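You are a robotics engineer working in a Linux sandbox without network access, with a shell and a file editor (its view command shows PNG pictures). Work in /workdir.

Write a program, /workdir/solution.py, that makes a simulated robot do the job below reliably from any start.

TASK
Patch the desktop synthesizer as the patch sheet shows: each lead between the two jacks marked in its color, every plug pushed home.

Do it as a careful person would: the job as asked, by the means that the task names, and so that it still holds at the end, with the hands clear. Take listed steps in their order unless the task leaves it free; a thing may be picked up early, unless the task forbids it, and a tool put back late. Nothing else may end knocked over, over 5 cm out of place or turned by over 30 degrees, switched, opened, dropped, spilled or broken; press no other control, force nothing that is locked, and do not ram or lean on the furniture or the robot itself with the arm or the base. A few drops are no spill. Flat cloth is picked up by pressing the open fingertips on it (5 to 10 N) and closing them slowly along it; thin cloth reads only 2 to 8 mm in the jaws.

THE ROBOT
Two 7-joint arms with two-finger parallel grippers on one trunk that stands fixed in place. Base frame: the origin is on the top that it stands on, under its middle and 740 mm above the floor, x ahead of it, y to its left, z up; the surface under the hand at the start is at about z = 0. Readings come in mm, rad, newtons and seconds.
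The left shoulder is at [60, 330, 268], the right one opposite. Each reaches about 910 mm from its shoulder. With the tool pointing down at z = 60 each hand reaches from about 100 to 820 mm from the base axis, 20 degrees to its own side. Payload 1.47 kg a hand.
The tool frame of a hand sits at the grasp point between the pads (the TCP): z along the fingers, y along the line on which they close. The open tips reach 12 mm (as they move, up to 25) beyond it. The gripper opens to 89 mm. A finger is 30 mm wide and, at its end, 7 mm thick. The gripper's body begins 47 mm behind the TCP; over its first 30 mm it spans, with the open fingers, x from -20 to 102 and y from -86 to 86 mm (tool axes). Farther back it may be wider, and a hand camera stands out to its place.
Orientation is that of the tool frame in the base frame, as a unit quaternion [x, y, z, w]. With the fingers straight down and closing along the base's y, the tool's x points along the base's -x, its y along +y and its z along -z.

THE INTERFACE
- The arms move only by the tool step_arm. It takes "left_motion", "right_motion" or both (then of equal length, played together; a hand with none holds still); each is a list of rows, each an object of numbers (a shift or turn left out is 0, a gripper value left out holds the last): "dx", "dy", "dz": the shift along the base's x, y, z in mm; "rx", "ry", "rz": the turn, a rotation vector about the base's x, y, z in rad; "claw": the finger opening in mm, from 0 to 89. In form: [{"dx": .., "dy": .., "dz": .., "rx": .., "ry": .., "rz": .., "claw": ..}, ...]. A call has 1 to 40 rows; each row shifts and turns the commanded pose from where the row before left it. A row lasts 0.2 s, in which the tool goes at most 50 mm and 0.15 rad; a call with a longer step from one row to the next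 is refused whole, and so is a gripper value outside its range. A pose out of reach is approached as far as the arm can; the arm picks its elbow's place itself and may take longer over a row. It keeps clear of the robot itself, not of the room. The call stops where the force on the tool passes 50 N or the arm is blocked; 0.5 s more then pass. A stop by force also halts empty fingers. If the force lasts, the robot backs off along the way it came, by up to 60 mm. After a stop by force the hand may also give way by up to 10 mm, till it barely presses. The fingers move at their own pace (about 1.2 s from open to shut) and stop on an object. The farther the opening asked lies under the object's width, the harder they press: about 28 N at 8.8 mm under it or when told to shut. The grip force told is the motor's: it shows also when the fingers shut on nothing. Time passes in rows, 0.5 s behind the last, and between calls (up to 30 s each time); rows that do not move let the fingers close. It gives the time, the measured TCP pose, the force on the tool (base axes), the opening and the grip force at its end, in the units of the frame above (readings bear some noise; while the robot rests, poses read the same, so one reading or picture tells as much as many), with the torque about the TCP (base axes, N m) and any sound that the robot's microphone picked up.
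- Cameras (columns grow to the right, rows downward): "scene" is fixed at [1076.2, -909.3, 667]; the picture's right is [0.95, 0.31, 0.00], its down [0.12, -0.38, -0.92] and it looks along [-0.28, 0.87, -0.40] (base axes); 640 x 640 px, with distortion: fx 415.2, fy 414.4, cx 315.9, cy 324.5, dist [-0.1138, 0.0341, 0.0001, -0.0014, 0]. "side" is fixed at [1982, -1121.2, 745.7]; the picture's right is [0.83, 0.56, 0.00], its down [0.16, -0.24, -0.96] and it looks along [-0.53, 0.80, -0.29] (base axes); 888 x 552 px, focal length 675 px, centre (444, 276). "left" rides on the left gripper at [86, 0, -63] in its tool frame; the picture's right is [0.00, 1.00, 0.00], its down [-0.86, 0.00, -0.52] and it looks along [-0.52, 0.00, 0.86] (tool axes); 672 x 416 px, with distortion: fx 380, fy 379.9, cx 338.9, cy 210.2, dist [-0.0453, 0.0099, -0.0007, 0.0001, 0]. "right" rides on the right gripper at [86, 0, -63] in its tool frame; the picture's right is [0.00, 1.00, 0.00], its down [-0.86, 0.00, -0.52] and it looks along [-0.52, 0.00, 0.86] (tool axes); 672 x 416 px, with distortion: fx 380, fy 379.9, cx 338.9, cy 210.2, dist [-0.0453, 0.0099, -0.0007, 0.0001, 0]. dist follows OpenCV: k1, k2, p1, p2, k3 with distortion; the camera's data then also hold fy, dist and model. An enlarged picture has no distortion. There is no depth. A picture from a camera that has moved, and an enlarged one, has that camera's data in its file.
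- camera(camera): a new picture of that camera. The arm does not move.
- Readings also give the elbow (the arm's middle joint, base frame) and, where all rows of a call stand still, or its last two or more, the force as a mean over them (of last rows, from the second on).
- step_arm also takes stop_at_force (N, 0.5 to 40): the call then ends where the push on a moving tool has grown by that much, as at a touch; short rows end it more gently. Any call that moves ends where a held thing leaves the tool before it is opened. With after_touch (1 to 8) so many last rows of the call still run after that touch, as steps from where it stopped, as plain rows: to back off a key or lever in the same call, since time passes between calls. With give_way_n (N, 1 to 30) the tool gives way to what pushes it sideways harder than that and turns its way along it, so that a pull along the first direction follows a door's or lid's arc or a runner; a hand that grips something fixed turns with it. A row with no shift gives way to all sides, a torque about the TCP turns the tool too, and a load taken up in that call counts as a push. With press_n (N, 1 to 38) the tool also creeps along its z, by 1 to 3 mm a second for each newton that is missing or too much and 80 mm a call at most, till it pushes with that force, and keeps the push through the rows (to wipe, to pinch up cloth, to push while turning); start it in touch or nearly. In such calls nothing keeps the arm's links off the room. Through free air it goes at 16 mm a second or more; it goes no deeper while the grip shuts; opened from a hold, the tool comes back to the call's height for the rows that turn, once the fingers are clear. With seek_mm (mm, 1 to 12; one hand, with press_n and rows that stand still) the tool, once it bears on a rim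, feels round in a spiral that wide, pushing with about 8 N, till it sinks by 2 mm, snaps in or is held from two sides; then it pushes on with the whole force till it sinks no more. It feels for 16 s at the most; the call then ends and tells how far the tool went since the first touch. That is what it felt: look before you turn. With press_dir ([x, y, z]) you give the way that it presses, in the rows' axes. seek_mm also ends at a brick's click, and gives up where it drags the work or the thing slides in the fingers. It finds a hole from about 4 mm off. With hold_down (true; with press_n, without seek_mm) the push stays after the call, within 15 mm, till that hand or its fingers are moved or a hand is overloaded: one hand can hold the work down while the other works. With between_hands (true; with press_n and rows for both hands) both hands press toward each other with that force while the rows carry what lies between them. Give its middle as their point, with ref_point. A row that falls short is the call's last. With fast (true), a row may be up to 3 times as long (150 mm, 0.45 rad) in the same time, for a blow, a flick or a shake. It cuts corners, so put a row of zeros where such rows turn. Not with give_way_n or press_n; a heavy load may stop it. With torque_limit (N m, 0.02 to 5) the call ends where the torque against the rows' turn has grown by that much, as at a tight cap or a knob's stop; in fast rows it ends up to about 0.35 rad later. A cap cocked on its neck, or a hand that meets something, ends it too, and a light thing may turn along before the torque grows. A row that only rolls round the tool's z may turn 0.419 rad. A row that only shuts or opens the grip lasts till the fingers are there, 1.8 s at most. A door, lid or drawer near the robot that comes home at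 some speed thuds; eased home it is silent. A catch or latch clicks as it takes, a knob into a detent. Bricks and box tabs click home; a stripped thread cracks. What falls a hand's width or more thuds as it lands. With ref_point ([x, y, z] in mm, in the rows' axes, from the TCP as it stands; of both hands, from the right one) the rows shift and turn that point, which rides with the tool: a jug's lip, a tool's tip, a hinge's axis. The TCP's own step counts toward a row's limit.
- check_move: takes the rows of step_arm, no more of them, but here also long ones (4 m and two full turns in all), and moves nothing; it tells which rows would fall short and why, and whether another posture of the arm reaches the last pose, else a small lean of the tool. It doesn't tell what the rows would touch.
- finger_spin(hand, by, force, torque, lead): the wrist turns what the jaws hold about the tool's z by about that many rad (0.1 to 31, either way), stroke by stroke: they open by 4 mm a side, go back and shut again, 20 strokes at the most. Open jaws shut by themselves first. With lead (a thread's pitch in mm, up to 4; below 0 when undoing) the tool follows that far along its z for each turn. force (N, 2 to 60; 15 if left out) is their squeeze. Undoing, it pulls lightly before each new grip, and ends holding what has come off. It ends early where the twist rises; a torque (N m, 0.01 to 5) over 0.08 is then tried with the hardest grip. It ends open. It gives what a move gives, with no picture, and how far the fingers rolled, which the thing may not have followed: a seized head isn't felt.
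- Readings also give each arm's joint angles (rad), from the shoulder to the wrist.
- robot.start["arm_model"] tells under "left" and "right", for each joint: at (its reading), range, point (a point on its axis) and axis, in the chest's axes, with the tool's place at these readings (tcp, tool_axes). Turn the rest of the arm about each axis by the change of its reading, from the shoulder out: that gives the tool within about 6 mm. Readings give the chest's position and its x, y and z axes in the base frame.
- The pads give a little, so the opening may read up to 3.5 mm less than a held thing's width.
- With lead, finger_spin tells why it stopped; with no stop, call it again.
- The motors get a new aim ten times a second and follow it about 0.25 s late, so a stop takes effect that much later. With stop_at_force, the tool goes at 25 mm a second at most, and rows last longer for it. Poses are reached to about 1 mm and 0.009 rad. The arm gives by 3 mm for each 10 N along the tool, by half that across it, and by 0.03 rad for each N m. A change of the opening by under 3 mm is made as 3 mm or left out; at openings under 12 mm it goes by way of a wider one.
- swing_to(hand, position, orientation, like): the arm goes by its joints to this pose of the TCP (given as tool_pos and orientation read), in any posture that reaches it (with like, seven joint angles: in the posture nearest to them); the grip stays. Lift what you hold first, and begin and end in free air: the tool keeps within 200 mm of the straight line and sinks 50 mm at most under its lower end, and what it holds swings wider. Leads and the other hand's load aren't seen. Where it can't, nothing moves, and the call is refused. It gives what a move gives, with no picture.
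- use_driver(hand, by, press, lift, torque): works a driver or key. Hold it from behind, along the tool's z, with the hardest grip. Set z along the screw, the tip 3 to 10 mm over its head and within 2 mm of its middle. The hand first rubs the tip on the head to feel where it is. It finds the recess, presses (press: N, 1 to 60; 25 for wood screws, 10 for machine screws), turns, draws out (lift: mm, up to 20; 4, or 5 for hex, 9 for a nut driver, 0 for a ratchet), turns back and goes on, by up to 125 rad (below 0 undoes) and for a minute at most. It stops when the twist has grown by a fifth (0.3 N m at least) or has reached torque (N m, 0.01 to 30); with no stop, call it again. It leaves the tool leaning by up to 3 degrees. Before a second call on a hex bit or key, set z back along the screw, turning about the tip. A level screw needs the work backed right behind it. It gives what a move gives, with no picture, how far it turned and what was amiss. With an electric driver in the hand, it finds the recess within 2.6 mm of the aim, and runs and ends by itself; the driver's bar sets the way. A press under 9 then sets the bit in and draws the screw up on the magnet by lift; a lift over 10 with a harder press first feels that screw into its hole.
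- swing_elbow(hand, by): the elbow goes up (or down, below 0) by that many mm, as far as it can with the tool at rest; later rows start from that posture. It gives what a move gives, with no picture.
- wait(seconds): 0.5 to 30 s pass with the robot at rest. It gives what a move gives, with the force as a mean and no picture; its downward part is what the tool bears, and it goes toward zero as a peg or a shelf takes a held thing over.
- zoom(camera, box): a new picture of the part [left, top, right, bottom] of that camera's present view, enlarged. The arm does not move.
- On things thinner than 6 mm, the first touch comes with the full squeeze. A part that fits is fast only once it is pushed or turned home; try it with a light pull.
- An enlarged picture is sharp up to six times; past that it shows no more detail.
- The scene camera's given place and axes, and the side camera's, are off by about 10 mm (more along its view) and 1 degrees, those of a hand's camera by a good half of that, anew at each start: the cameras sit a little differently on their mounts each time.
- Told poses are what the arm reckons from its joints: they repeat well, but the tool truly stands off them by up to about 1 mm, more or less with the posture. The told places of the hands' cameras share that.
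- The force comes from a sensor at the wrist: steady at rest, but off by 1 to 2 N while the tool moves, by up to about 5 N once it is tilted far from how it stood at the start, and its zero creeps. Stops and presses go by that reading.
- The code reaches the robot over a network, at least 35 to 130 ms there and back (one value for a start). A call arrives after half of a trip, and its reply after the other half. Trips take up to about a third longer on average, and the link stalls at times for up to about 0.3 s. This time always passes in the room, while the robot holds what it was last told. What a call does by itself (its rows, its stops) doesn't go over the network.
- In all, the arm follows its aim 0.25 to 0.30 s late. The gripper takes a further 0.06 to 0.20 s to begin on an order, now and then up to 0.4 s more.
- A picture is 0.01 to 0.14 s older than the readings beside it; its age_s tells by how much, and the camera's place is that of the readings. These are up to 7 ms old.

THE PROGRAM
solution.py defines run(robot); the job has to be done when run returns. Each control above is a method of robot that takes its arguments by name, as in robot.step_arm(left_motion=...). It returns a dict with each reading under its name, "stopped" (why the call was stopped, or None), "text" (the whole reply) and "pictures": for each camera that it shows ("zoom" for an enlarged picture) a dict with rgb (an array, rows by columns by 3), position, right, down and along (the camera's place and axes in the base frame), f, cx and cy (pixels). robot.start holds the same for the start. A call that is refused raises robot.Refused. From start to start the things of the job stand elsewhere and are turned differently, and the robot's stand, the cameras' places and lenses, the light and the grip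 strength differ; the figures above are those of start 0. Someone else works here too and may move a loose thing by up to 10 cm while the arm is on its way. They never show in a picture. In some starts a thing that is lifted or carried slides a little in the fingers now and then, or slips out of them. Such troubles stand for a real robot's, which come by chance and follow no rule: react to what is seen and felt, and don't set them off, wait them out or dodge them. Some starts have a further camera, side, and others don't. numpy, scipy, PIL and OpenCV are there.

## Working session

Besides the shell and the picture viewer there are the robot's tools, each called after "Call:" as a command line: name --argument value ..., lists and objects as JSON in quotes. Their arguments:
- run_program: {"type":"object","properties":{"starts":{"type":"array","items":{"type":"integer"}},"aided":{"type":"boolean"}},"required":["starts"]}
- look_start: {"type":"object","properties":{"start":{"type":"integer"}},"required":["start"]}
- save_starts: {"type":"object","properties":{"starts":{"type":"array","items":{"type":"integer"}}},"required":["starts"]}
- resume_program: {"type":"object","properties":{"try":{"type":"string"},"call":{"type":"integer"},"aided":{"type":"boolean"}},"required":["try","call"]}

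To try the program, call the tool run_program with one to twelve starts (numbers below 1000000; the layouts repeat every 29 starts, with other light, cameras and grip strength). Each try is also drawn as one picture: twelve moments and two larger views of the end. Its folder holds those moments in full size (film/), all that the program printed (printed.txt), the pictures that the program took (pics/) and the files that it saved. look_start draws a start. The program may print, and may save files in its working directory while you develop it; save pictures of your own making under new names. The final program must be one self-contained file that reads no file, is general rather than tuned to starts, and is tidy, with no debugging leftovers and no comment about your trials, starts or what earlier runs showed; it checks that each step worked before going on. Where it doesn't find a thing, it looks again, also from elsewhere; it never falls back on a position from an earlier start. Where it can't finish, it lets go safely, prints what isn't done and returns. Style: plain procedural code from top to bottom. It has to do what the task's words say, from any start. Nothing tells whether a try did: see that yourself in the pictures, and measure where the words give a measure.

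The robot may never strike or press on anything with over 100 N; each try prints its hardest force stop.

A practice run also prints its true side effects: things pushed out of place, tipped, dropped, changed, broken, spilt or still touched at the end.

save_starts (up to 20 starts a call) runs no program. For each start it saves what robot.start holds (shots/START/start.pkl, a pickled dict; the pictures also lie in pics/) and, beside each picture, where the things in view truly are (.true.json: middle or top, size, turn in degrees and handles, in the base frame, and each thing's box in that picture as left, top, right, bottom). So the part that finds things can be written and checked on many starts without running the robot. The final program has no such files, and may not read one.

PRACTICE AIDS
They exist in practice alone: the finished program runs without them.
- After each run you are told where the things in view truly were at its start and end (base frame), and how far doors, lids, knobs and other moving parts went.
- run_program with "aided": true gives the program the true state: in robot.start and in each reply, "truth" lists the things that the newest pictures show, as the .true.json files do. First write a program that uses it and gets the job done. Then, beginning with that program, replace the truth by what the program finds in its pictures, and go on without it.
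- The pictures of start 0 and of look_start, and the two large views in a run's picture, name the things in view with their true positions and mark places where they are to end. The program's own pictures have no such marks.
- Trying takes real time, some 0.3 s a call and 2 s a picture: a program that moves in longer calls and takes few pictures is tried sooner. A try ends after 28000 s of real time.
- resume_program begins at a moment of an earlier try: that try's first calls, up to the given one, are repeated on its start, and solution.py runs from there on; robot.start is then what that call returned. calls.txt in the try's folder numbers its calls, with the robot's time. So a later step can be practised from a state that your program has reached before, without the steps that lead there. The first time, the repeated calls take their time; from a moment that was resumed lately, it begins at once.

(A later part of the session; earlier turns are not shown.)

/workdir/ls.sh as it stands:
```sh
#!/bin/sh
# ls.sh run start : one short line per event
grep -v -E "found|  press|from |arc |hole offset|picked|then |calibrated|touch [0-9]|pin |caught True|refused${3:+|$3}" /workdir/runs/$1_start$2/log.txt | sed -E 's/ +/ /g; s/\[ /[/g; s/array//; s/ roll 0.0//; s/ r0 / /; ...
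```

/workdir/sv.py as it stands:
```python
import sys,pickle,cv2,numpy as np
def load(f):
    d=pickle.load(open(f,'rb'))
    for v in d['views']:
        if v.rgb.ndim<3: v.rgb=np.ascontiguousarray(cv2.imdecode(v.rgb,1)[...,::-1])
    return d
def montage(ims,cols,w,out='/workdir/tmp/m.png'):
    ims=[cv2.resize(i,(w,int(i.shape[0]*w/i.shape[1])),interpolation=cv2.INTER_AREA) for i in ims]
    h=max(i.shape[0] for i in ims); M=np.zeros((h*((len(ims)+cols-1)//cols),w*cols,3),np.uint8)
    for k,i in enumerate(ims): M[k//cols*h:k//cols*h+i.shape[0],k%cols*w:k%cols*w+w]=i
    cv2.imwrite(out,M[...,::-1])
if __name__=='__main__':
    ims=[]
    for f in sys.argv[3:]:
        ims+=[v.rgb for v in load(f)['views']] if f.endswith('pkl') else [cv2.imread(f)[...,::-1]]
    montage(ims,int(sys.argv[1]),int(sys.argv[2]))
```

Call:
run_program --starts '[377,378,379,380,381,382,383,384,385,386,387,388]' --aided true

```text
start 377: the program ran to its end; ended at 1961 s after 1118 calls; force stops 0; side effects: none; picture: runs/041_start377/film.png
truly, at the start (base frame, mm): red mini lead middle [489.0, -176.0, 11.0]; red mini plug middle [643.0, -178.0, 14.0], turned -93.0 degrees; red mini plug middle [336.0, -174.0, 14.0], turned 87.0 degrees; orange mini lead middle [488.0, -240.0, 11.0]; orange mini plug middle [642.0, -242.0, 14.0], turned -93.0 degrees; orange mini plug middle [335.0, -238.0, 14.0], turned 87.0 degrees; yellow mini lead middle [481.0, 430.0, 11.0]; yellow mini plug middle [635.0, 426.0, 14.0], turned -94.0 degrees; yellow mini plug middle [328.0, 434.0, 14.0], turned 86.0 degrees; green mini lead middle [489.0, -208.0, 11.0]; green mini plug middle [642.0, -210.0, 14.0], turned -93.0 degrees; green mini plug middle [335.0, -206.0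, 14.0], turned 87.0 degrees; blue mini lead middle [483.0, 494.0, 11.0]; blue mini plug middle [636.0, 490.0, 14.0], turned -94.0 degrees; blue mini plug middle [329.0, 498.0, 14.0], turned 86.0 degrees; purple mini lead middle [490.0, -144.0, 11.0]
truly, at the end (base frame, mm): red mini lead middle [429.0, -52.0, 143.0]; red mini plug middle [394.0, -32.0, 57.0], turned -77.0 degrees; red mini plug middle [456.0, -88.0, 57.0], turned 62.0 degrees; orange mini lead middle [416.0, -45.0, 110.0]; orange mini plug middle [458.0, -34.0, 57.0], turned 169.0 degrees; orange mini plug middle [395.0, 22.0, 57.0], turned -77.0 degrees; yellow mini lead middle [384.0, 8.0, 121.0]; yellow mini plug middle [397.0, 76.0, 57.0], turned -87.0 degrees; yellow mini plug middle [426.0, -11.0, 57.0], turned -142.0 degrees; green mini lead middle [420.0, 59.0, 135.0]; green mini plug middle [459.0, 20.0, 57.0], turned 170.0 degrees; green mini plug middle [398.0, 130.0, 57.0], turned -77.0 degrees; blue mini lead middle [415.0, 186.0, 121.0]; blue mini plug middle [465.0, 236.0, 57.0], turned -77.0 degrees; blue mini plug middle [431.0, 151.0, 57.0], turned -170.0 degrees; purple mini lead middle [408.0, 136.0, 128.0]

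start 378: the program ran to its end; ended at 2304 s after 1327 calls; force stops 0; side effects: none; picture: runs/041_start378/film.png
truly, at the start (base frame, mm): red mini lead middle [151.0, 140.0, 11.0]; red mini plug middle [-2.0, 148.0, 14.0], turned 84.0 degrees; red mini plug middle [304.0, 131.0, 14.0], turned -96.0 degrees; orange mini lead middle [155.0, 203.0, 11.0]; orange mini plug middle [1.0, 212.0, 14.0], turned 84.0 degrees; orange mini plug middle [308.0, 195.0, 14.0], turned -96.0 degrees; yellow mini lead middle [169.0, -490.0, 11.0]; yellow mini plug middle [15.0, -485.0, 14.0], turned 86.0 degrees; yellow mini plug middle [322.0, -495.0, 14.0], turned -94.0 degrees; green mini lead middle [153.0, 172.0, 11.0]; green mini plug middle [0.0, 180.0, 14.0], turned 84.0 degrees; green mini plug middle [306.0, 163.0, 14.0], turned -96.0 degrees; blue mini lead middle [167.0, -554.0, 11.0]; blue mini plug middle [13.0, -549.0, 14.0], turned 86.0 degrees; purple mini lead middle [149.0, 108.0, 11.0]; purple mini plug middle [-4.0, 116.0, 14.0], turned 84.0 degrees
truly, at the end (base frame, mm): red mini lead middle [219.0, -5.0, 142.0]; red mini plug middle [186.0, 7.0, 57.0], turned -46.0 degrees; red mini plug middle [253.0, -43.0, 57.0], turned 114.0 degrees; orange mini lead middle [224.0, -99.0, 130.0]; orange mini plug middle [256.0, -97.0, 57.0], turned -150.0 degrees; orange mini plug middle [189.0, -47.0, 57.0], turned 9.0 degrees; yellow mini lead middle [212.0, -107.0, 127.0]; yellow mini plug middle [259.0, -151.0, 57.0], turned 161.0 degrees; yellow mini plug middle [222.0, -67.0, 57.0], turned 156.0 degrees; green mini lead middle [255.0, -139.0, 115.0]; green mini plug middle [263.0, -205.0, 57.0], turned 160.0 degrees;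 green mini plug middle [192.0, -101.0, 57.0], turned 161.0 degrees; blue mini lead middle [180.0, -277.0, 101.0]; blue mini plug middle [232.0, -229.0, 57.0], turned -33.0 degrees; blue mini plug middle [205.0, -316.0, 57.0], turned 175.0 degrees; purple mini lead middle [217.0, -232.0, 141.0]

start 379: the program ran to its end; ended at 2178 s after 1273 calls; force stops 0; side effects: none; picture: runs/041_start379/film.png
truly, at the start (base frame, mm): red mini lead middle [507.0, -374.0, 11.0]; red mini plug middle [660.0, -372.0, 14.0], turned -92.0 degrees; red mini plug middle [353.0, -376.0, 14.0], turned 88.0 degrees; orange mini lead middle [508.0, -438.0, 11.0]; orange mini plug middle [661.0, -436.0, 14.0], turned -92.0 degrees; orange mini plug middle [354.0, -440.0, 14.0], turned 88.0 degrees; yellow mini lead middle [485.0, 234.0, 11.0]; yellow mini plug middle [638.0, 234.0, 14.0], turned -92.0 degrees; yellow mini plug middle [332.0, 234.0, 14.0], turned 88.0 degrees; green mini lead middle [507.0, -406.0, 11.0]; green mini plug middle [661.0, -404.0, 14.0], turned -92.0 degrees; green mini plug middle [354.0, -408.0, 14.0], turned 88.0 degrees; blue mini lead middle [485.0, 298.0, 11.0]; blue mini plug middle [638.0, 298.0, 14.0], turned -92.0 degrees; blue mini plug middle [332.0, 298.0, 14.0], turned 88.0 degrees; purple mini lead middle [506.0, -342.0, 11.0]
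truly, at the end (base frame, mm): red mini lead middle [454.0, -234.0, 144.0]; red mini plug middle [417.0, -215.0, 57.0], turned -70.0 degrees; red mini plug middle [486.0, -262.0, 57.0], turned 68.0 degrees; orange mini lead middle [442.0, -226.0, 108.0]; orange mini plug middle [481.0, -208.0, 57.0], turned -167.0 degrees; orange mini plug middle [411.0, -161.0, 57.0], turned -71.0 degrees; yellow mini lead middle [410.0, -171.0, 102.0]; yellow mini plug middle [446.0, -190.0, 57.0], turned -117.0 degrees; yellow mini plug middle [405.0, -108.0, 57.0], turned 74.0 degrees; green mini lead middle [424.0, -128.0, 130.0]; green mini plug middle [399.0, -54.0, 57.0], turned -72.0 degrees; green mini plug middle [474.0, -154.0, 57.0], turned 178.0 degrees; blue mini lead middle [467.0, -2.0, 114.0]; blue mini plug middle [428.0, -29.0, 57.0], turned -3.0 degrees; blue mini plug middle [450.0, 60.0, 57.0], turned 140.0 degrees; purple mini lead middle [410.0, -46.0, 121.0]

start 380: the program ran to its end; ended at 2389 s after 1402 calls; force stops 0; side effects: none; picture: runs/041_start380/film.png
truly, at the start (base frame, mm): red mini lead middle [164.0, 129.0, 11.0]; red mini plug middle [10.0, 134.0, 14.0], turned 85.0 degrees; red mini plug middle [317.0, 122.0, 14.0], turned -95.0 degrees; orange mini lead middle [166.0, 192.0, 11.0]; orange mini plug middle [13.0, 198.0, 14.0], turned 85.0 degrees; orange mini plug middle [319.0, 186.0, 14.0], turned -95.0 degrees; yellow mini lead middle [165.0, -484.0, 11.0]; yellow mini plug middle [12.0, -484.0, 14.0], turned 88.0 degrees; yellow mini plug middle [318.0, -484.0, 14.0], turned -92.0 degrees; green mini lead middle [165.0, 160.0, 11.0]; green mini plug middle [11.0, 166.0, 14.0], turned 85.0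 degrees; green mini plug middle [318.0, 154.0, 14.0], turned -95.0 degrees; blue mini lead middle [165.0, -548.0, 11.0]; blue mini plug middle [12.0, -548.0, 14.0], turned 88.0 degrees; blue mini plug middle [318.0, -548.0, 14.0], turned -92.0 degrees; purple mini lead middle [162.0, 96.0, 11.0]
truly, at the end (base frame, mm): red mini lead middle [264.0, 21.0, 141.0]; red mini plug middle [230.0, 33.0, 57.0], turned -32.0 degrees; red mini plug middle [291.0, -24.0, 57.0], turned 107.0 degrees; orange mini lead middle [250.0, -81.0, 122.0]; orange mini plug middle [289.0, -78.0, 57.0], turned -155.0 degrees; orange mini plug middle [227.0, -21.0, 57.0], turned 4.0 degrees; yellow mini lead middle [244.0, -94.0, 133.0]; yellow mini plug middle [286.0, -131.0, 57.0], turned 108.0 degrees; yellow mini plug middle [258.0, -44.0, 57.0], turned -150.0 degrees; green mini lead middle [256.0, -149.0, 83.0]; green mini plug middle [284.0, -185.0, 58.0], turned -63.0 degrees; green mini plug middle [225.0, -74.0, 57.0], turned 151.0 degrees; blue mini lead middle [252.0, -277.0, 105.0]; blue mini plug middle [251.0, -206.0, 57.0], turned 157.0 degrees; blue mini plug middle [215.0, -290.0, 57.0], turned -58.0 degrees; purple mini lead middle [243.0, -203.0, 143.0]

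start 381: the program ran to its end; ended at 2807 s after 1637 calls; force stops 0; side effects: none; picture: runs/041_start381/film.png
truly, at the start (base frame, mm): red mini lead middle [142.0, 440.0, 11.0]; red mini plug middle [-12.0, 439.0, 14.0], turned 88.0 degrees; orange mini lead middle [142.0, 504.0, 11.0]; orange mini plug middle [-12.0, 503.0, 14.0], turned 88.0 degrees; orange mini plug middle [295.0, 504.0, 14.0], turned -92.0 degrees; yellow mini lead middle [165.0, -184.0, 11.0]; yellow mini plug middle [11.0, -184.0, 14.0], turned 88.0 degrees; yellow mini plug middle [318.0, -184.0, 14.0], turned -92.0 degrees; green mini lead middle [142.0, 472.0, 11.0]; green mini plug middle [-12.0, 471.0, 14.0], turned 88.0 degrees; green mini plug middle [295.0, 472.0, 14.0], turned -92.0 degrees; blue mini lead middle [165.0, -248.0, 11.0]; blue mini plug middle [11.0, -248.0, 14.0], turned 88.0 degrees; blue mini plug middle [318.0, -248.0, 14.0], turned -92.0 degrees; purple mini lead middle [142.0, 408.0, 11.0]; purple mini plug middle [-12.0, 407.0, 14.0], turned 88.0 degrees
truly, at the end (base frame, mm): red mini lead middle [201.0, 276.0, 91.0]; red mini plug middle [265.0, 256.0, 57.0], turned 28.0 degrees; red mini plug middle [209.0, 318.0, 57.0], turned -158.0 degrees; orange mini lead middle [242.0, 260.0, 111.0]; orange mini plug middle [202.0, 265.0, 57.0], turned 52.0 degrees; orange mini plug middle [258.0, 203.0, 57.0], turned -118.0 degrees; yellow mini lead middle [260.0, 219.0, 103.0]; yellow mini plug middle [230.0, 239.0, 57.0], turned 71.0 degrees; yellow mini plug middle [251.0, 149.0, 57.0], turned -120.0 degrees; green mini lead middle [232.0, 159.0, 111.0]; green mini plug middle [194.0, 212.0, 57.0], turned 24.0 degrees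; green mini plug middle [243.0, 96.0, 57.0], turned -122.0 degrees; blue mini lead middle [220.0, 41.0, 116.0]; blue mini plug middle [209.0, 78.0, 57.0], turned 4.0 degrees; blue mini plug middle [165.0, -3.0, 58.0], turned 118.0 degrees; purple mini lead middle [212.0, 104.0, 101.0]

start 382: the program ran to its end; ended at 2015 s after 1127 calls; force stops 0; side effects: none; picture: runs/041_start382/film.png
truly, at the start (base frame, mm): red mini lead middle [483.0, -295.0, 11.0]; red mini plug middle [637.0, -297.0, 14.0], turned -93.0 degrees; red mini plug middle [330.0, -294.0, 14.0], turned 87.0 degrees; orange mini lead middle [482.0, -359.0, 11.0]; orange mini plug middle [636.0, -361.0, 14.0], turned -93.0 degrees; orange mini plug middle [329.0, -358.0, 14.0], turned 87.0 degrees; yellow mini lead middle [485.0, 334.0, 11.0]; yellow mini plug middle [638.0, 334.0, 14.0], turned -92.0 degrees; green mini lead middle [483.0, -327.0, 11.0]; green mini plug middle [636.0, -329.0, 14.0], turned -93.0 degrees; green mini plug middle [329.0, -326.0, 14.0], turned 87.0 degrees; blue mini lead middle [485.0, 398.0, 11.0]; blue mini plug middle [638.0, 398.0, 14.0], turned -92.0 degrees; purple mini lead middle [484.0, -263.0, 11.0]; purple mini plug middle [637.0, -265.0, 14.0], turned -93.0 degrees; purple mini plug middle [330.0, -262.0, 14.0], turned 87.0 degrees
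truly, at the end (base frame, mm): red mini lead middle [421.0, -149.0, 143.0]; red mini plug middle [398.0, -121.0, 57.0], turned -71.0 degrees; red mini plug middle [460.0, -178.0, 57.0], turned 103.0 degrees; orange mini lead middle [417.0, -134.0, 103.0]; orange mini plug middle [401.0, -67.0, 57.0], turned -77.0 degrees; orange mini plug middle [462.0, -124.0, 57.0], turned 178.0 degrees; yellow mini lead middle [396.0, -75.0, 114.0]; yellow mini plug middle [403.0, -13.0, 57.0], turned 62.0 degrees; yellow mini plug middle [431.0, -101.0, 57.0], turned -146.0 degrees; green mini lead middle [426.0, -30.0, 135.0]; green mini plug middle [465.0, -70.0, 57.0], turned 168.0 degrees; green mini plug middle [406.0, 41.0, 57.0], turned -79.0 degrees; blue mini lead middle [425.0, 98.0, 124.0]; blue mini plug middle [474.0, 146.0, 57.0], turned -78.0 degrees; blue mini plug middle [439.0, 61.0, 58.0], turned -171.0 degrees; purple mini lead middle [411.0, 48.0, 127.0]

start 383: the program ran to its end; ended at 2584 s after 1537 calls; force stops 0; side effects: none; picture: runs/041_start383/film.png
truly, at the start (base frame, mm): red mini lead middle [150.0, 123.0, 11.0]; red mini plug middle [-4.0, 122.0, 14.0], turned 88.0 degrees; red mini plug middle [303.0, 123.0, 14.0], turned -93.0 degrees; orange mini lead middle [150.0, 187.0, 11.0]; orange mini plug middle [-4.0, 186.0, 14.0], turned 88.0 degrees; orange mini plug middle [303.0, 187.0, 14.0], turned -92.0 degrees; yellow mini lead middle [165.0, -484.0, 11.0]; yellow mini plug middle [11.0, -484.0, 14.0], turned 88.0 degrees; yellow mini plug middle [318.0, -484.0, 14.0], turned -92.0 degrees; green mini lead middle [150.0, 155.0, 11.0]; green mini plug middle [-4.0, 154.0, 14.0], turned 88.0 degrees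; green mini plug middle [303.0, 155.0, 14.0], turned -92.0 degrees; blue mini lead middle [165.0, -548.0, 11.0]; blue mini plug middle [11.0, -548.0, 14.0], turned 88.0 degrees; blue mini plug middle [318.0, -548.0, 14.0], turned -92.0 degrees; purple mini lead middle [150.0, 91.0, 11.0]
truly, at the end (base frame, mm): red mini lead middle [234.0, 8.0, 142.0]; red mini plug middle [202.0, 22.0, 57.0], turned -51.0 degrees; red mini plug middle [264.0, -33.0, 57.0], turned 109.0 degrees; orange mini lead middle [232.0, -90.0, 124.0]; orange mini plug middle [263.0, -87.0, 57.0], turned -110.0 degrees; orange mini plug middle [200.0, -31.0, 58.0], turned 5.0 degrees; yellow mini lead middle [223.0, -110.0, 135.0]; yellow mini plug middle [261.0, -141.0, 57.0], turned 110.0 degrees; yellow mini plug middle [232.0, -54.0, 57.0], turned -148.0 degrees; green mini lead middle [228.0, -154.0, 108.0]; green mini plug middle [260.0, -195.0, 57.0], turned -62.0 degrees; green mini plug middle [199.0, -85.0, 57.0], turned 149.0 degrees; blue mini lead middle [173.0, -259.0, 101.0]; blue mini plug middle [193.0, -301.0, 57.0], turned 172.0 degrees; blue mini plug middle [227.0, -216.0, 57.0], turned -28.0 degrees; purple mini lead middle [264.0, -200.0, 100.0]

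start 384: the program ran to its end; ended at 1967 s after 1195 calls; force stops 0; side effects: none; picture: runs/041_start384/film.png
truly, at the start (base frame, mm): red mini lead middle [485.0, -274.0, 11.0]; red mini plug middle [638.0, -274.0, 14.0], turned -93.0 degrees; red mini plug middle [332.0, -274.0, 14.0], turned 87.0 degrees; orange mini lead middle [485.0, -338.0, 11.0]; orange mini plug middle [638.0, -338.0, 14.0], turned -92.0 degrees; orange mini plug middle [332.0, -338.0, 14.0], turned 88.0 degrees; yellow mini lead middle [485.0, 334.0, 11.0]; yellow mini plug middle [638.0, 334.0, 14.0], turned -92.0 degrees; yellow mini plug middle [332.0, 334.0, 14.0], turned 88.0 degrees; green mini lead middle [485.0, -306.0, 11.0]; green mini plug middle [638.0, -306.0, 14.0], turned -93.0 degrees; green mini plug middle [332.0, -306.0, 14.0], turned 87.0 degrees; blue mini lead middle [485.0, 398.0, 11.0]; blue mini plug middle [638.0, 398.0, 14.0], turned -92.0 degrees; blue mini plug middle [332.0, 398.0, 14.0], turned 88.0 degrees; purple mini lead middle [485.0, -242.0, 11.0]
truly, at the end (base frame, mm): red mini lead middle [420.0, -149.0, 142.0]; red mini plug middle [406.0, -113.0, 57.0], turned -81.0 degrees; red mini plug middle [460.0, -176.0, 57.0], turned 92.0 degrees; orange mini lead middle [412.0, -95.0, 130.0]; orange mini plug middle [469.0, -123.0, 57.0], turned 124.0 degrees; orange mini plug middle [415.0, -59.0, 58.0], turned -86.0 degrees; yellow mini lead middle [412.0, -68.0, 123.0]; yellow mini plug middle [424.0, -6.0, 57.0], turned 53.0 degrees; yellow mini plug middle [441.0, -96.0, 57.0], turned -154.0 degrees; green mini lead middle [442.0, -27.0, 134.0]; green mini plug middle [478.0, -70.0, 57.0], turned 164.0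 degrees; green mini plug middle [432.0, 47.0, 57.0], turned -88.0 degrees; blue mini lead middle [462.0, 107.0, 116.0]; blue mini plug middle [513.0, 143.0, 57.0], turned -43.0 degrees; blue mini plug middle [468.0, 64.0, 58.0], turned -178.0 degrees; purple mini lead middle [436.0, 54.0, 123.0]

start 385: the program ran to its end; ended at 2702 s after 1576 calls; force stops 0; side effects: none; picture: runs/041_start385/film.png
truly, at the start (base frame, mm): red mini lead middle [148.0, 127.0, 11.0]; red mini plug middle [-5.0, 131.0, 14.0], turned 86.0 degrees; red mini plug middle [302.0, 122.0, 14.0], turned -94.0 degrees; orange mini lead middle [150.0, 190.0, 11.0]; orange mini plug middle [-3.0, 195.0, 14.0], turned 86.0 degrees; orange mini plug middle [304.0, 186.0, 14.0], turned -94.0 degrees; yellow mini lead middle [165.0, -484.0, 11.0]; yellow mini plug middle [11.0, -484.0, 14.0], turned 88.0 degrees; yellow mini plug middle [318.0, -484.0, 14.0], turned -92.0 degrees; green mini lead middle [149.0, 159.0, 11.0]; green mini plug middle [-4.0, 163.0, 14.0], turned 86.0 degrees; green mini plug middle [303.0, 154.0, 14.0], turned -94.0 degrees; blue mini lead middle [165.0, -548.0, 11.0]; blue mini plug middle [11.0, -548.0, 14.0], turned 88.0 degrees; blue mini plug middle [318.0, -548.0, 14.0], turned -92.0 degrees; purple mini lead middle [148.0, 94.0, 11.0]
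truly, at the end (base frame, mm): red mini lead middle [222.0, 17.0, 142.0]; red mini plug middle [189.0, 29.0, 57.0], turned -48.0 degrees; red mini plug middle [255.0, -23.0, 57.0], turned 113.0 degrees; orange mini lead middle [233.0, -72.0, 126.0]; orange mini plug middle [258.0, -77.0, 57.0], turned -151.0 degrees; orange mini plug middle [191.0, -25.0, 57.0], turned 11.0 degrees; yellow mini lead middle [223.0, -85.0, 140.0]; yellow mini plug middle [224.0, -46.0, 58.0], turned -110.0 degrees; yellow mini plug middle [260.0, -131.0, 57.0], turned 114.0 degrees; green mini lead middle [231.0, -150.0, 83.0]; green mini plug middle [262.0, -185.0, 57.0], turned -59.0 degrees; green mini plug middle [194.0, -79.0, 57.0], turned 154.0 degrees; blue mini lead middle [186.0, -256.0, 109.0]; blue mini plug middle [231.0, -208.0, 57.0], turned -18.0 degrees; blue mini plug middle [202.0, -295.0, 57.0], turned 173.0 degrees; purple mini lead middle [224.0, -205.0, 143.0]

start 386: the program ran to its end; ended at 2181 s after 1190 calls; force stops 0; side effects: none; picture: runs/041_start386/film.png
truly, at the start (base frame, mm): red mini lead middle [156.0, 139.0, 11.0]; red mini plug middle [3.0, 148.0, 14.0], turned 84.0 degrees; red mini plug middle [309.0, 129.0, 14.0], turned -96.0 degrees; orange mini lead middle [160.0, 203.0, 11.0]; orange mini plug middle [7.0, 212.0, 14.0], turned 84.0 degrees; yellow mini lead middle [165.0, -484.0, 11.0]; yellow mini plug middle [11.0, -484.0, 14.0], turned 88.0 degrees; green mini lead middle [158.0, 171.0, 11.0]; green mini plug middle [5.0, 180.0, 14.0], turned 84.0 degrees; blue mini lead middle [165.0, -548.0, 11.0]; blue mini plug middle [11.0, -548.0, 14.0], turned 88.0 degrees; purple mini lead middle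 [154.0, 107.0, 11.0]; purple mini plug middle [1.0, 116.0, 14.0], turned 84.0 degrees; purple mini plug middle [307.0, 97.0, 14.0], turned -96.0 degrees; pink mini lead middle [165.0, -516.0, 11.0]; pink mini plug middle [11.0, -516.0, 14.0], turned 88.0 degrees
truly, at the end (base frame, mm): red mini lead middle [221.0, 13.0, 142.0]; red mini plug middle [254.0, -27.0, 57.0], turned 112.0 degrees; red mini plug middle [188.0, 25.0, 58.0], turned -47.0 degrees; orange mini lead middle [224.0, -75.0, 133.0]; orange mini plug middle [256.0, -81.0, 57.0], turned 165.0 degrees; yellow mini lead middle [230.0, -81.0, 140.0]; yellow mini plug middle [223.0, -50.0, 57.0], turned -68.0 degrees; yellow mini plug middle [259.0, -135.0, 57.0], turned 113.0 degrees; green mini lead middle [230.0, -155.0, 83.0]; green mini plug middle [261.0, -189.0, 57.0], turned -55.0 degrees; blue mini lead middle [175.0, -257.0, 102.0]; blue mini plug middle [202.0, -299.0, 58.0], turned 171.0 degrees; blue mini plug middle [230.0, -212.0, 57.0], turned -48.0 degrees; purple mini lead middle [222.0, -209.0, 143.0]; purple mini plug middle [263.0, -243.0, 57.0], turned 118.0 degrees; purple mini plug middle [197.0, -191.0, 57.0], turned -64.0 degrees

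start 387: the program ran to its end; ended at 2718 s after 1655 calls; force stops 0; side effects: none; picture: runs/041_start387/film.png
truly, at the start (base frame, mm): red mini lead middle [481.0, -289.0, 11.0]; red mini plug middle [634.0, -287.0, 14.0], turned -92.0 degrees; red mini plug middle [327.0, -290.0, 14.0], turned 88.0 degrees; orange mini lead middle [481.0, -353.0, 11.0]; orange mini plug middle [635.0, -351.0, 14.0], turned -92.0 degrees; orange mini plug middle [328.0, -354.0, 14.0], turned 88.0 degrees; yellow mini lead middle [485.0, 334.0, 11.0]; yellow mini plug middle [638.0, 334.0, 14.0], turned -92.0 degrees; yellow mini plug middle [332.0, 334.0, 14.0], turned 88.0 degrees; green mini lead middle [481.0, -321.0, 11.0]; green mini plug middle [635.0, -319.0, 14.0], turned -92.0 degrees; green mini plug middle [328.0, -322.0, 14.0], turned 88.0 degrees; blue mini lead middle [485.0, 398.0, 11.0]; blue mini plug middle [638.0, 398.0, 14.0], turned -92.0 degrees; blue mini plug middle [332.0, 398.0, 14.0], turned 88.0 degrees; purple mini lead middle [481.0, -257.0, 11.0]
truly, at the end (base frame, mm): red mini lead middle [475.0, -132.0, 143.0]; red mini plug middle [447.0, -116.0, 57.0], turned -56.0 degrees; red mini plug middle [517.0, -162.0, 58.0], turned 92.0 degrees; orange mini lead middle [441.0, -112.0, 100.0]; orange mini plug middle [511.0, -108.0, 57.0], turned 162.0 degrees; orange mini plug middle [441.0, -62.0, 57.0], turned -74.0 degrees; yellow mini lead middle [436.0, -69.0, 118.0]; yellow mini plug middle [434.0, -9.0, 57.0], turned 67.0 degrees; yellow mini plug middle [476.0, -90.0, 57.0], turned -138.0 degrees; green mini lead middle [458.0, -18.0, 137.0]; green mini plug middle [427.0, 45.0, 57.0], turned -70.0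 degrees; green mini plug middle [504.0, -54.0, 57.0], turned 144.0 degrees; blue mini lead middle [440.0, 105.0, 118.0]; blue mini plug middle [478.0, 160.0, 57.0], turned -66.0 degrees; blue mini plug middle [457.0, 71.0, 60.0], turned -161.0 degrees; purple mini lead middle [478.0, 106.0, 108.0]

start 388: the program ran to its end; ended at 3709 s after 2480 calls; force stops 0; side effects: none; picture: runs/041_start388/film.png
truly, at the start (base frame, mm): red mini lead middle [497.0, -279.0, 11.0]; red mini plug middle [650.0, -279.0, 14.0], turned -93.0 degrees; red mini plug middle [343.0, -279.0, 14.0], turned 87.0 degrees; orange mini lead middle [497.0, -343.0, 11.0]; orange mini plug middle [650.0, -343.0, 14.0], turned -92.0 degrees; orange mini plug middle [343.0, -343.0, 14.0], turned 88.0 degrees; yellow mini lead middle [485.0, 335.0, 11.0]; yellow mini plug middle [639.0, 341.0, 14.0], turned -90.0 degrees; yellow mini plug middle [332.0, 330.0, 14.0], turned 90.0 degrees; green mini lead middle [497.0, -311.0, 11.0]; green mini plug middle [650.0, -311.0, 14.0], turned -93.0 degrees; green mini plug middle [343.0, -311.0, 14.0], turned 87.0 degrees; blue mini lead middle [483.0, 399.0, 11.0]; blue mini plug middle [636.0, 405.0, 14.0], turned -90.0 degrees; blue mini plug middle [330.0, 394.0, 14.0], turned 90.0 degrees; purple mini lead middle [497.0, -247.0, 11.0]
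truly, at the end (base frame, mm): red mini lead middle [503.0, -136.0, 82.0]; red mini plug middle [435.0, -121.0, 57.0], turned -66.0 degrees; red mini plug middle [503.0, -169.0, 57.0], turned 53.0 degrees; orange mini lead middle [437.0, -110.0, 95.0]; orange mini plug middle [430.0, -67.0, 57.0], turned -63.0 degrees; orange mini plug middle [498.0, -115.0, 57.0], turned 138.0 degrees; yellow mini lead middle [426.0, -76.0, 116.0]; yellow mini plug middle [425.0, -13.0, 57.0], turned 70.0 degrees; yellow mini plug middle [464.0, -96.0, 57.0], turned -140.0 degrees; green mini lead middle [462.0, -57.0, 88.0]; green mini plug middle [542.0, -148.0, 16.0], turned 123.0 degrees; green mini plug middle [420.0, 40.0, 57.0], turned -67.0 degrees; blue mini lead middle [464.0, 89.0, 109.0]; blue mini plug middle [450.0, 65.0, 57.0], turned 94.0 degrees; blue mini plug middle [474.0, 154.0, 57.0], turned -67.0 degrees; purple mini lead middle [448.0, 43.0, 126.0]
```

```bash
cd /workdir; for s in $(seq 377 388); do echo "== $s"; grep -E "lead:|All leads|Not done|No [a-z]+ plug|Stopping|TRUTH|pushed|SOUND|Traceback|STOP|While|synth " runs/041_start$s/log.txt | cut -c1-200; done
```

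```text
== 377
1953.8   TRUTH 10 re1:57.0 re2:57.0 ye3:57.0 or4:57.0 or5:57.0 gr7:57.0 ye8:57.0 gr10:57.0 bl11:57.0 bl17:57.0
1960.8 All leads are patched.
== 378
 148.7   pushed left 21.75 4.89 [-18.6  -0.3   0.9] None
 151.7   pushed left 21.75 20.04 [-21.5  -0.6   1.1] None
2297.8   TRUTH 10 re1:57.0 re2:57.0 ye3:57.0 or4:57.0 or5:57.0 gr7:57.0 ye8:57.0 gr10:57.0 bl11:57.0 pu12:57.0
2303.8 All leads are patched.
== 379
 358.5   STOP stopped in row 7 (right hand): the held thing left the tool; the commanded pose is now the measured one
 361.5 The red lead: the fingers have no good hold of the plug (0.0 mm)
 677.1 The orange lead: the plug does not turn in the fingers
2170.0   TRUTH 10 re1:57.0 re2:57.0 ye3:57.0 or4:57.0 or5:57.0 gr7:57.0 ye8:57.0 gr10:57.0 bl11:57.0 bl17:57.0
2177.9 All leads are patched.
== 380
 146.3   pushed left 17.30 0 [-23.1   5.8   5.8] None
 149.3   pushed left 17.30 20.79 [-18.5   1.    1.3] None
 878.2 The purple lead: the fingers got no good hold of the plug (0.0 mm)
2382.6   TRUTH 10 re1:57.0 re2:57.0 ye3:57.0 or4:57.0 or5:57.0 gr7:57.0 ye8:57.0 gr10:58.0 bl11:57.0 bl17:57.0
2388.7 All leads are patched.
== 381
2800.0   TRUTH 10 re1:57.0 re2:57.0 ye3:57.0 or4:57.0 or5:57.0 gr7:57.0 ye8:57.0 gr10:57.0 bl11:57.0 bl17:58.0
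2806.8 All leads are patched.
== 382
2007.8   TRUTH 10 re1:57.0 re2:57.0 ye3:57.0 or4:57.0 or5:57.0 gr7:57.0 ye8:57.0 gr10:57.0 bl11:58.0 bl17:57.0
2015.2 All leads are patched.
== 383
 141.2   pushed left 14.46 0 [-18.6   2.8   2.9] None
 143.7   pushed left 14.46 12.52 [-21.1   1.7   1.2] None
1053.8 The purple lead: the pin did not find the jack
2577.8   TRUTH 10 re1:57.0 re2:57.0 ye3:57.0 or4:58.0 or5:57.0 gr7:57.0 ye8:57.0 gr10:57.0 bl11:57.0 bl17:57.0
2583.8 All leads are patched.
== 384
1959.7   TRUTH 10 re1:57.0 re2:57.0 ye3:57.0 or4:57.0 or5:58.0 gr7:57.0 ye8:57.0 gr10:57.0 bl11:58.0 bl17:57.0
1966.8 All leads are patched.
== 385
 151.3   pushed left 21.18 7.33 [-19.3   0.1   0.6] None
 154.0   pushed left 21.18 20.34 [-19.3   0.2  -0.5] None
 941.1 The blue lead: the pin did not find the jack
2694.0   TRUTH 10 re1:57.0 re2:57.0 ye3:58.0 or4:57.0 or5:57.0 gr7:57.0 ye8:57.0 gr10:57.0 bl11:57.0 bl17:57.0
2701.8 All leads are patched.
== 386
2173.5   TRUTH 10 re1:58.0 re2:57.0 ye3:57.0 or4:57.0 or5:57.0 gr7:57.0 ye8:57.0 gr10:57.0 bl11:57.0 bl17:58.0
2180.9 All leads are patched.
== 387
1446.4 The purple lead: the fingers have no good hold of the plug (0.0 mm)
1928.5 The purple lead: the pin did not find the jack
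2711.5   TRUTH 10 re1:58.0 re2:57.0 ye3:57.0 or4:57.0 or5:57.0 gr7:57.0 ye8:57.0 gr10:57.0 bl11:60.0 bl17:57.0
2718.4 All leads are patched.
== 388
1036.6 The green lead: the fingers got no good hold of the plug (0.0 mm)
1168.1 The green lead: the fingers got no good hold of the plug (0.0 mm)
1294.4 The green lead: no way to take the green lead
1417.9 The green lead: the fingers got no good hold of the plug (2.9 mm)
1537.0 The green lead: no way to take the green lead
2532.3 The green lead: the hand was stopped: stopped in row 9 (right hand): the force on the tool changed by as much as was asked; the commanded pose now lies on the row's line, as far along as the to
2652.0 The green lead: the fingers got no good hold of the plug (0.0 mm)
2772.4 The green lead: no way to take the green lead
2910.7 The green lead: the fingers got no good hold of the plug (0.0 mm)
3034.2 The green lead: no way to take the green lead
3163.1 The green lead: the fingers got no good hold of the plug (0.0 mm)
3280.8 The green lead: the fingers got no good hold of the plug (0.0 mm)
3400.0 The green lead: no way to take the green lead
3533.2 The green lead: no way to take the green lead
3665.5 The green lead: no way to take the green lead
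3709.4 Not done: green in VOICE RAMP
```

```bash
cd /workdir && ./ls.sh 041 388 'rock|sideways' | awk '$1>780 && $1<1560'; ls runs/041_start388/*.jpg | xargs -n1 basename | tr '\n' ' '; echo; grep -n -E "then . j11" runs/041_start387/log.txt
```

```text
844 == yellow 6
844 green r j10 2 t55 yaw 20 H 345 rest [-149 -130 -41] -140
898 seen 0.92 [-327 108 -35] yaw 84 dip -2 off 0 err [-1 -0 1] 2 deg
898 green r j10 2 t55 yaw 20 H 345 rest [-149 -130 -41] -140
1005 == green 7
1005 green r j7 0 t55 yaw -100 H 221 
1024 seen 0.85 [-181 -91 -28] yaw -120 dip 56 off 52 err [0 -0 -0] 4 deg
1032 touched at [0 0 9]
1036 ! the fingers got no good hold of the plug (0 mm)
1036 == fail_green 7
1038 hooked 0 [-184 -98 -14] F [0 0 1] the force on the tool changed by as much as was asked; the 
1038 == hooked 7
1042 hooked 1 [-184 -99 -8] F [-0 0 0] the force on the tool changed by as much as was asked; the 
1042 == hooked 7
1133 green r j7 3 t35 r-16 yaw -100 H 225 
1158 seen 0.71 [-184 -95 -24] yaw -152 dip 78 off 4 err [-0 0 3] 28 deg
1164 touched at [1 -0 4]
1168 ! the fingers got no good hold of the plug (0 mm)
1168 == fail_green 7
1294 holds 128 [-107 -26 44] 152 [-85 -18 46] 176 [-62 -13 47]
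1294 ! no way to take the green lead
1294 == fail_green 7
1388 green l j7 5 t36 r-16 yaw -100 H 225 
1407 seen 0.89 [-178 -93 -28] yaw -124 dip 61 off 0 err [-0 0 0] 9 deg
1414 touched at [0 -0 6]
1417 ! the fingers got no good hold of the plug (2 mm)
1417 == fail_green 7
1537 holds 136 [-102 -24 44] 112 [-123 -35 40] 160 [-79 -17 47] 184 [-57 -12 53]
1537 ! no way to take the green lead
1537 == fail_green 7
1549 pink l j14 2 t55 yaw 40 H 345 rest [-73 -162 -41] -140
s0358_red.jpg s0438_red.jpg s0559_orange.jpg s0638_orange.jpg s0755_yellow.jpg s0844_yellow.jpg s1005_green.jpg s1036_fail_green.jpg s1038_hooked.jpg s1042_hooked.jpg s1168_fail_green.jpg s1294_fail_green.jpg s1417_fail_green.jpg s1537_fail_green.jpg s1666_pink.jpg s1742_pink.jpg s1860_purple.jpg s1950_purple.jpg s2084_blue.jpg s2176_blue.jpg s2320_white.jpg s2411_white.jpg s2528_felt.jpg s2532_fail_green.jpg s2652_fail_green.jpg s2772_fail_green.jpg s2910_fail_green.jpg s3034_fail_green.jpg s3163_fail_green.jpg s3280_fail_green.jpg s3400_fail_green.jpg s3533_fail_green.jpg s3665_fail_green.jpg 
524:2351.3   then l j11 2.1 t55 r0 yaw -80 H 225 
```

```bash
cd /workdir && R=runs/041_start388; python3 sv.py 3 640 $R/s0844_yellow.jpg $R/s1005_green.jpg $R/s1036_fail_green.jpg $R/s1294_fail_green.jpg $R/s2528_felt.jpg $R/s2772_fail_green.jpg; sed -n '/^2351.3/,/== blue/p' runs/041_start387/log.txt | cut -c1-150; ./ls.sh 041 388 'rock|sideways' | awk '$1>2410'
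```

```text
2351.3   seen 0.93 [ -69.6 -177.9  -42.1] yaw -147 dip 14 off 16 err [-0.1  0.4 -0.9] 2 deg
2351.3   then l j11 2.1 t55 r0 yaw -80 H 225 
2360.4   picked  F [-0.3 -1.   1.1] w11.2
2383.6   hole offset [-1.  -0.1  0. ] 1
2388.6   touch 26.4  F [ 0.8 -0.9  1. ] w11.2
2388.6   pin 1.36 [14.2 -0.  39.1]
2394.0   arc [-17.7   0.5  24.2]  F [-4.2 -3.6  6.4] w11.2
2395.4   arc [-17.5   0.4  24.4]  F [-8.2 -1.7  3.3] w11.2
2396.8   arc [-12.8   0.2  26.1]  F [-8.5 -1.7  5.7] w11.2
2398.2   arc [-8.2 -0.  26.9]  F [-7.3 -1.1  4.8] w11.2
2399.6   arc [-3.2 -0.3 26.9]  F [-6.2 -0.4  3.7] w11.2
2401.0   arc [-0.2 -0.2 27.3]  F [-5.8 -0.9  3.8] w11.2
2402.0   arc [ 1.4 -0.  27. ]  F [-5.9  0.2  3.4] w11.2
2402.0   caught True sunk 5.19
2405.9   sideways [-2.1  4.9 -0. ]
2405.9   from 16.52
2406.8     press 16.52 [-3.  -1.   4.9] False
2407.5     press 13.34 [-1.3 -1.1  2.8] False
2408.3     press 11.04 [-1.5 -1.2  3.8] False
2409.1     press 10.51 [-0.8 -0.9  5.6] False
2409.9     press 9.74 [-2.3  1.   9.4] False
2410.8     press 8.99 [-3.3  0.7 12.9] False
2411.6     press 8.34 [-2.9  0.8 14.5] False
2412.4     press 7.42 [-2.5  1.3 17.8] False
2413.2     press 6.66 [-2.9  0.5 19.6] False
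2414.0     press 6.03 [-2.2  0.8 22.3] False
2414.8     press 5.63 [-1.9  1.3 25.8] False
2415.6     press 5.23 [-1.8  0.  27. ] False
2416.4     press 5.23 [-3.1  0.8 30.4] False
2417.2     press 5.24 [-1.1  0.5 29.7] False
2418.1     press 5.24 [-1.1  0.4 29.7] False
2418.9     press 5.18 [ 1.4 -1.4 28.2] False
2419.9     press 5.17 [ 1.  -0.1 28.6] False
2421.6   stuck  F [5.  4.6 6.8] w11.2
2426.1   from 4.81
2426.9     press 4.84 [ 0.1 -2.3  3. ] False
2427.7     press 4.87 [-2.6  0.2  8. ] False
2428.5     press 4.82 [-3.4  0.2 13.7] False
2429.3     press 4.68 [-3.2  0.7 17.5] False
2430.1     press 4.38 [-4.6  1.3 21.1] False
2430.9     press 4.32 [-1.6 -0.1 22.1] False
2431.7     press 4.17 [-3.7  0.9 28.5] False
2432.6     press 4.03 [-3.6  1.7 32.3] False
2433.4     press 3.70 [-3.1  1.1 35.4] False
2434.2     press 3.04 [-3.4  1.6 38.8] False
2435.0     press 2.91 [-2.   0.3 38.7] False
2435.8     press 2.37 [-1.8  0.5 40.4] False
2436.6     press 2.27 [-1.   0.5 39.8] False
2437.4     press 1.23 [-1.3  0.5 40.3] False
2438.2     press 0.70 [ 0.1  0.4 40.4] False
2439.0     press 0.30 [ 0.   0.5 40.9] False
2439.8     press 0.20 [-0.2  0.5 40.7] False
2440.6     press -1.48 [ 0.1 -0.1 39.5] True
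2444.9   hooked 0 [ 38. -15.   6.] F [0.4 0.1 2.2] the force on the tool changed by as much as was asked; the c
2444.9   == hooked 14 real 5724 cpu 158
2454.8   == blue 14 real 5751 cpu 158
2411 == white 15
2489 green r j7 7 t34 r-15 yaw -100 H 225 
2516 seen 0.90 [-178 -92 -28] yaw -120 dip 59 off 0 err [-0 -0 0] 8 deg
2523 touched at [0 0 5]
2528 felt 0 12 [-174 -98 16] F [-0 -0 -0] the force on the tool changed by as much as was asked; the 
2528 == felt 15
2532 ! the hand was stopped: stopped in row 9 (right hand): the force on the tool changed by as much as was asked; the c
2532 == fail_green 15
2626 green l j7 7 t40 r-9 yaw -100 H 225 
2640 seen 0.88 [-180 -92 -28] yaw -117 dip 56 off 1 err [-0 -0 0] 5 deg
2648 touched at [0 -2 17 ]
2652 ! the fingers got no good hold of the plug (0 mm)
2652 == fail_green 15
2772 holds 136 [-103 -25 47] 112 [-124 -35 41] 160 [-81 -17 48] 184 [-58 -11 50]
2772 ! no way to take the green lead
2772 == fail_green 15
2875 green r j7 10 t37 r-8 yaw -100 H 225 
2901 seen 0.76 [-180 -92 -27] yaw -118 dip 56 off 1 err [-0 -0 1] 3 deg
2907 touched at [-0 0 15]
2910 ! the fingers got no good hold of the plug (0 mm)
2910 == fail_green 15
3034 holds 112 [-123 -35 43] 144 [-95 -20 40] 176 [-65 -11 46]
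3034 ! no way to take the green lead
3034 == fail_green 15
3131 green l j7 12 t36 r-8 yaw -100 H 225 
3152 seen 0.78 [-180 -93 -26 ] yaw -119 dip 59 off 2 err [-1 -0 2] 6 deg
3159 touched at [0 -1 15 ]
3163 ! the fingers got no good hold of the plug (0 mm)
3163 == fail_green 15
3248 green l j7 15 t37 r-17 yaw -100 H 225 
3269 seen 0.81 [-179 -93 -27] yaw -119 dip 58 off 0 err [-1 -0 1] 7 deg
3277 touched at [0 -0 12]
3280 ! the fingers got no good hold of the plug (0 mm)
3280 == fail_green 15
3400 holds 136 [-102 -24 46] 112 [-122 -33 36] 160 [-79 -16 47] 184 [-56 -10 50]
3400 ! no way to take the green lead
3400 == fail_green 15
3533 holds 112 [-124 -36 43] 136 [-103 -24 42] 160 [-82 -16 39] 184 [-59 -10 46]
3533 ! no way to take the green lead
3533 == fail_green 15
3665 holds 136 [-103 -25 47] 112 [-123 -34 39] 160 [-80 -17 47] 184 [-58 -11 50]
3665 ! no way to take the green lead
3665 == fail_green 15
3709 Not done: green in VOICE RAMP
```

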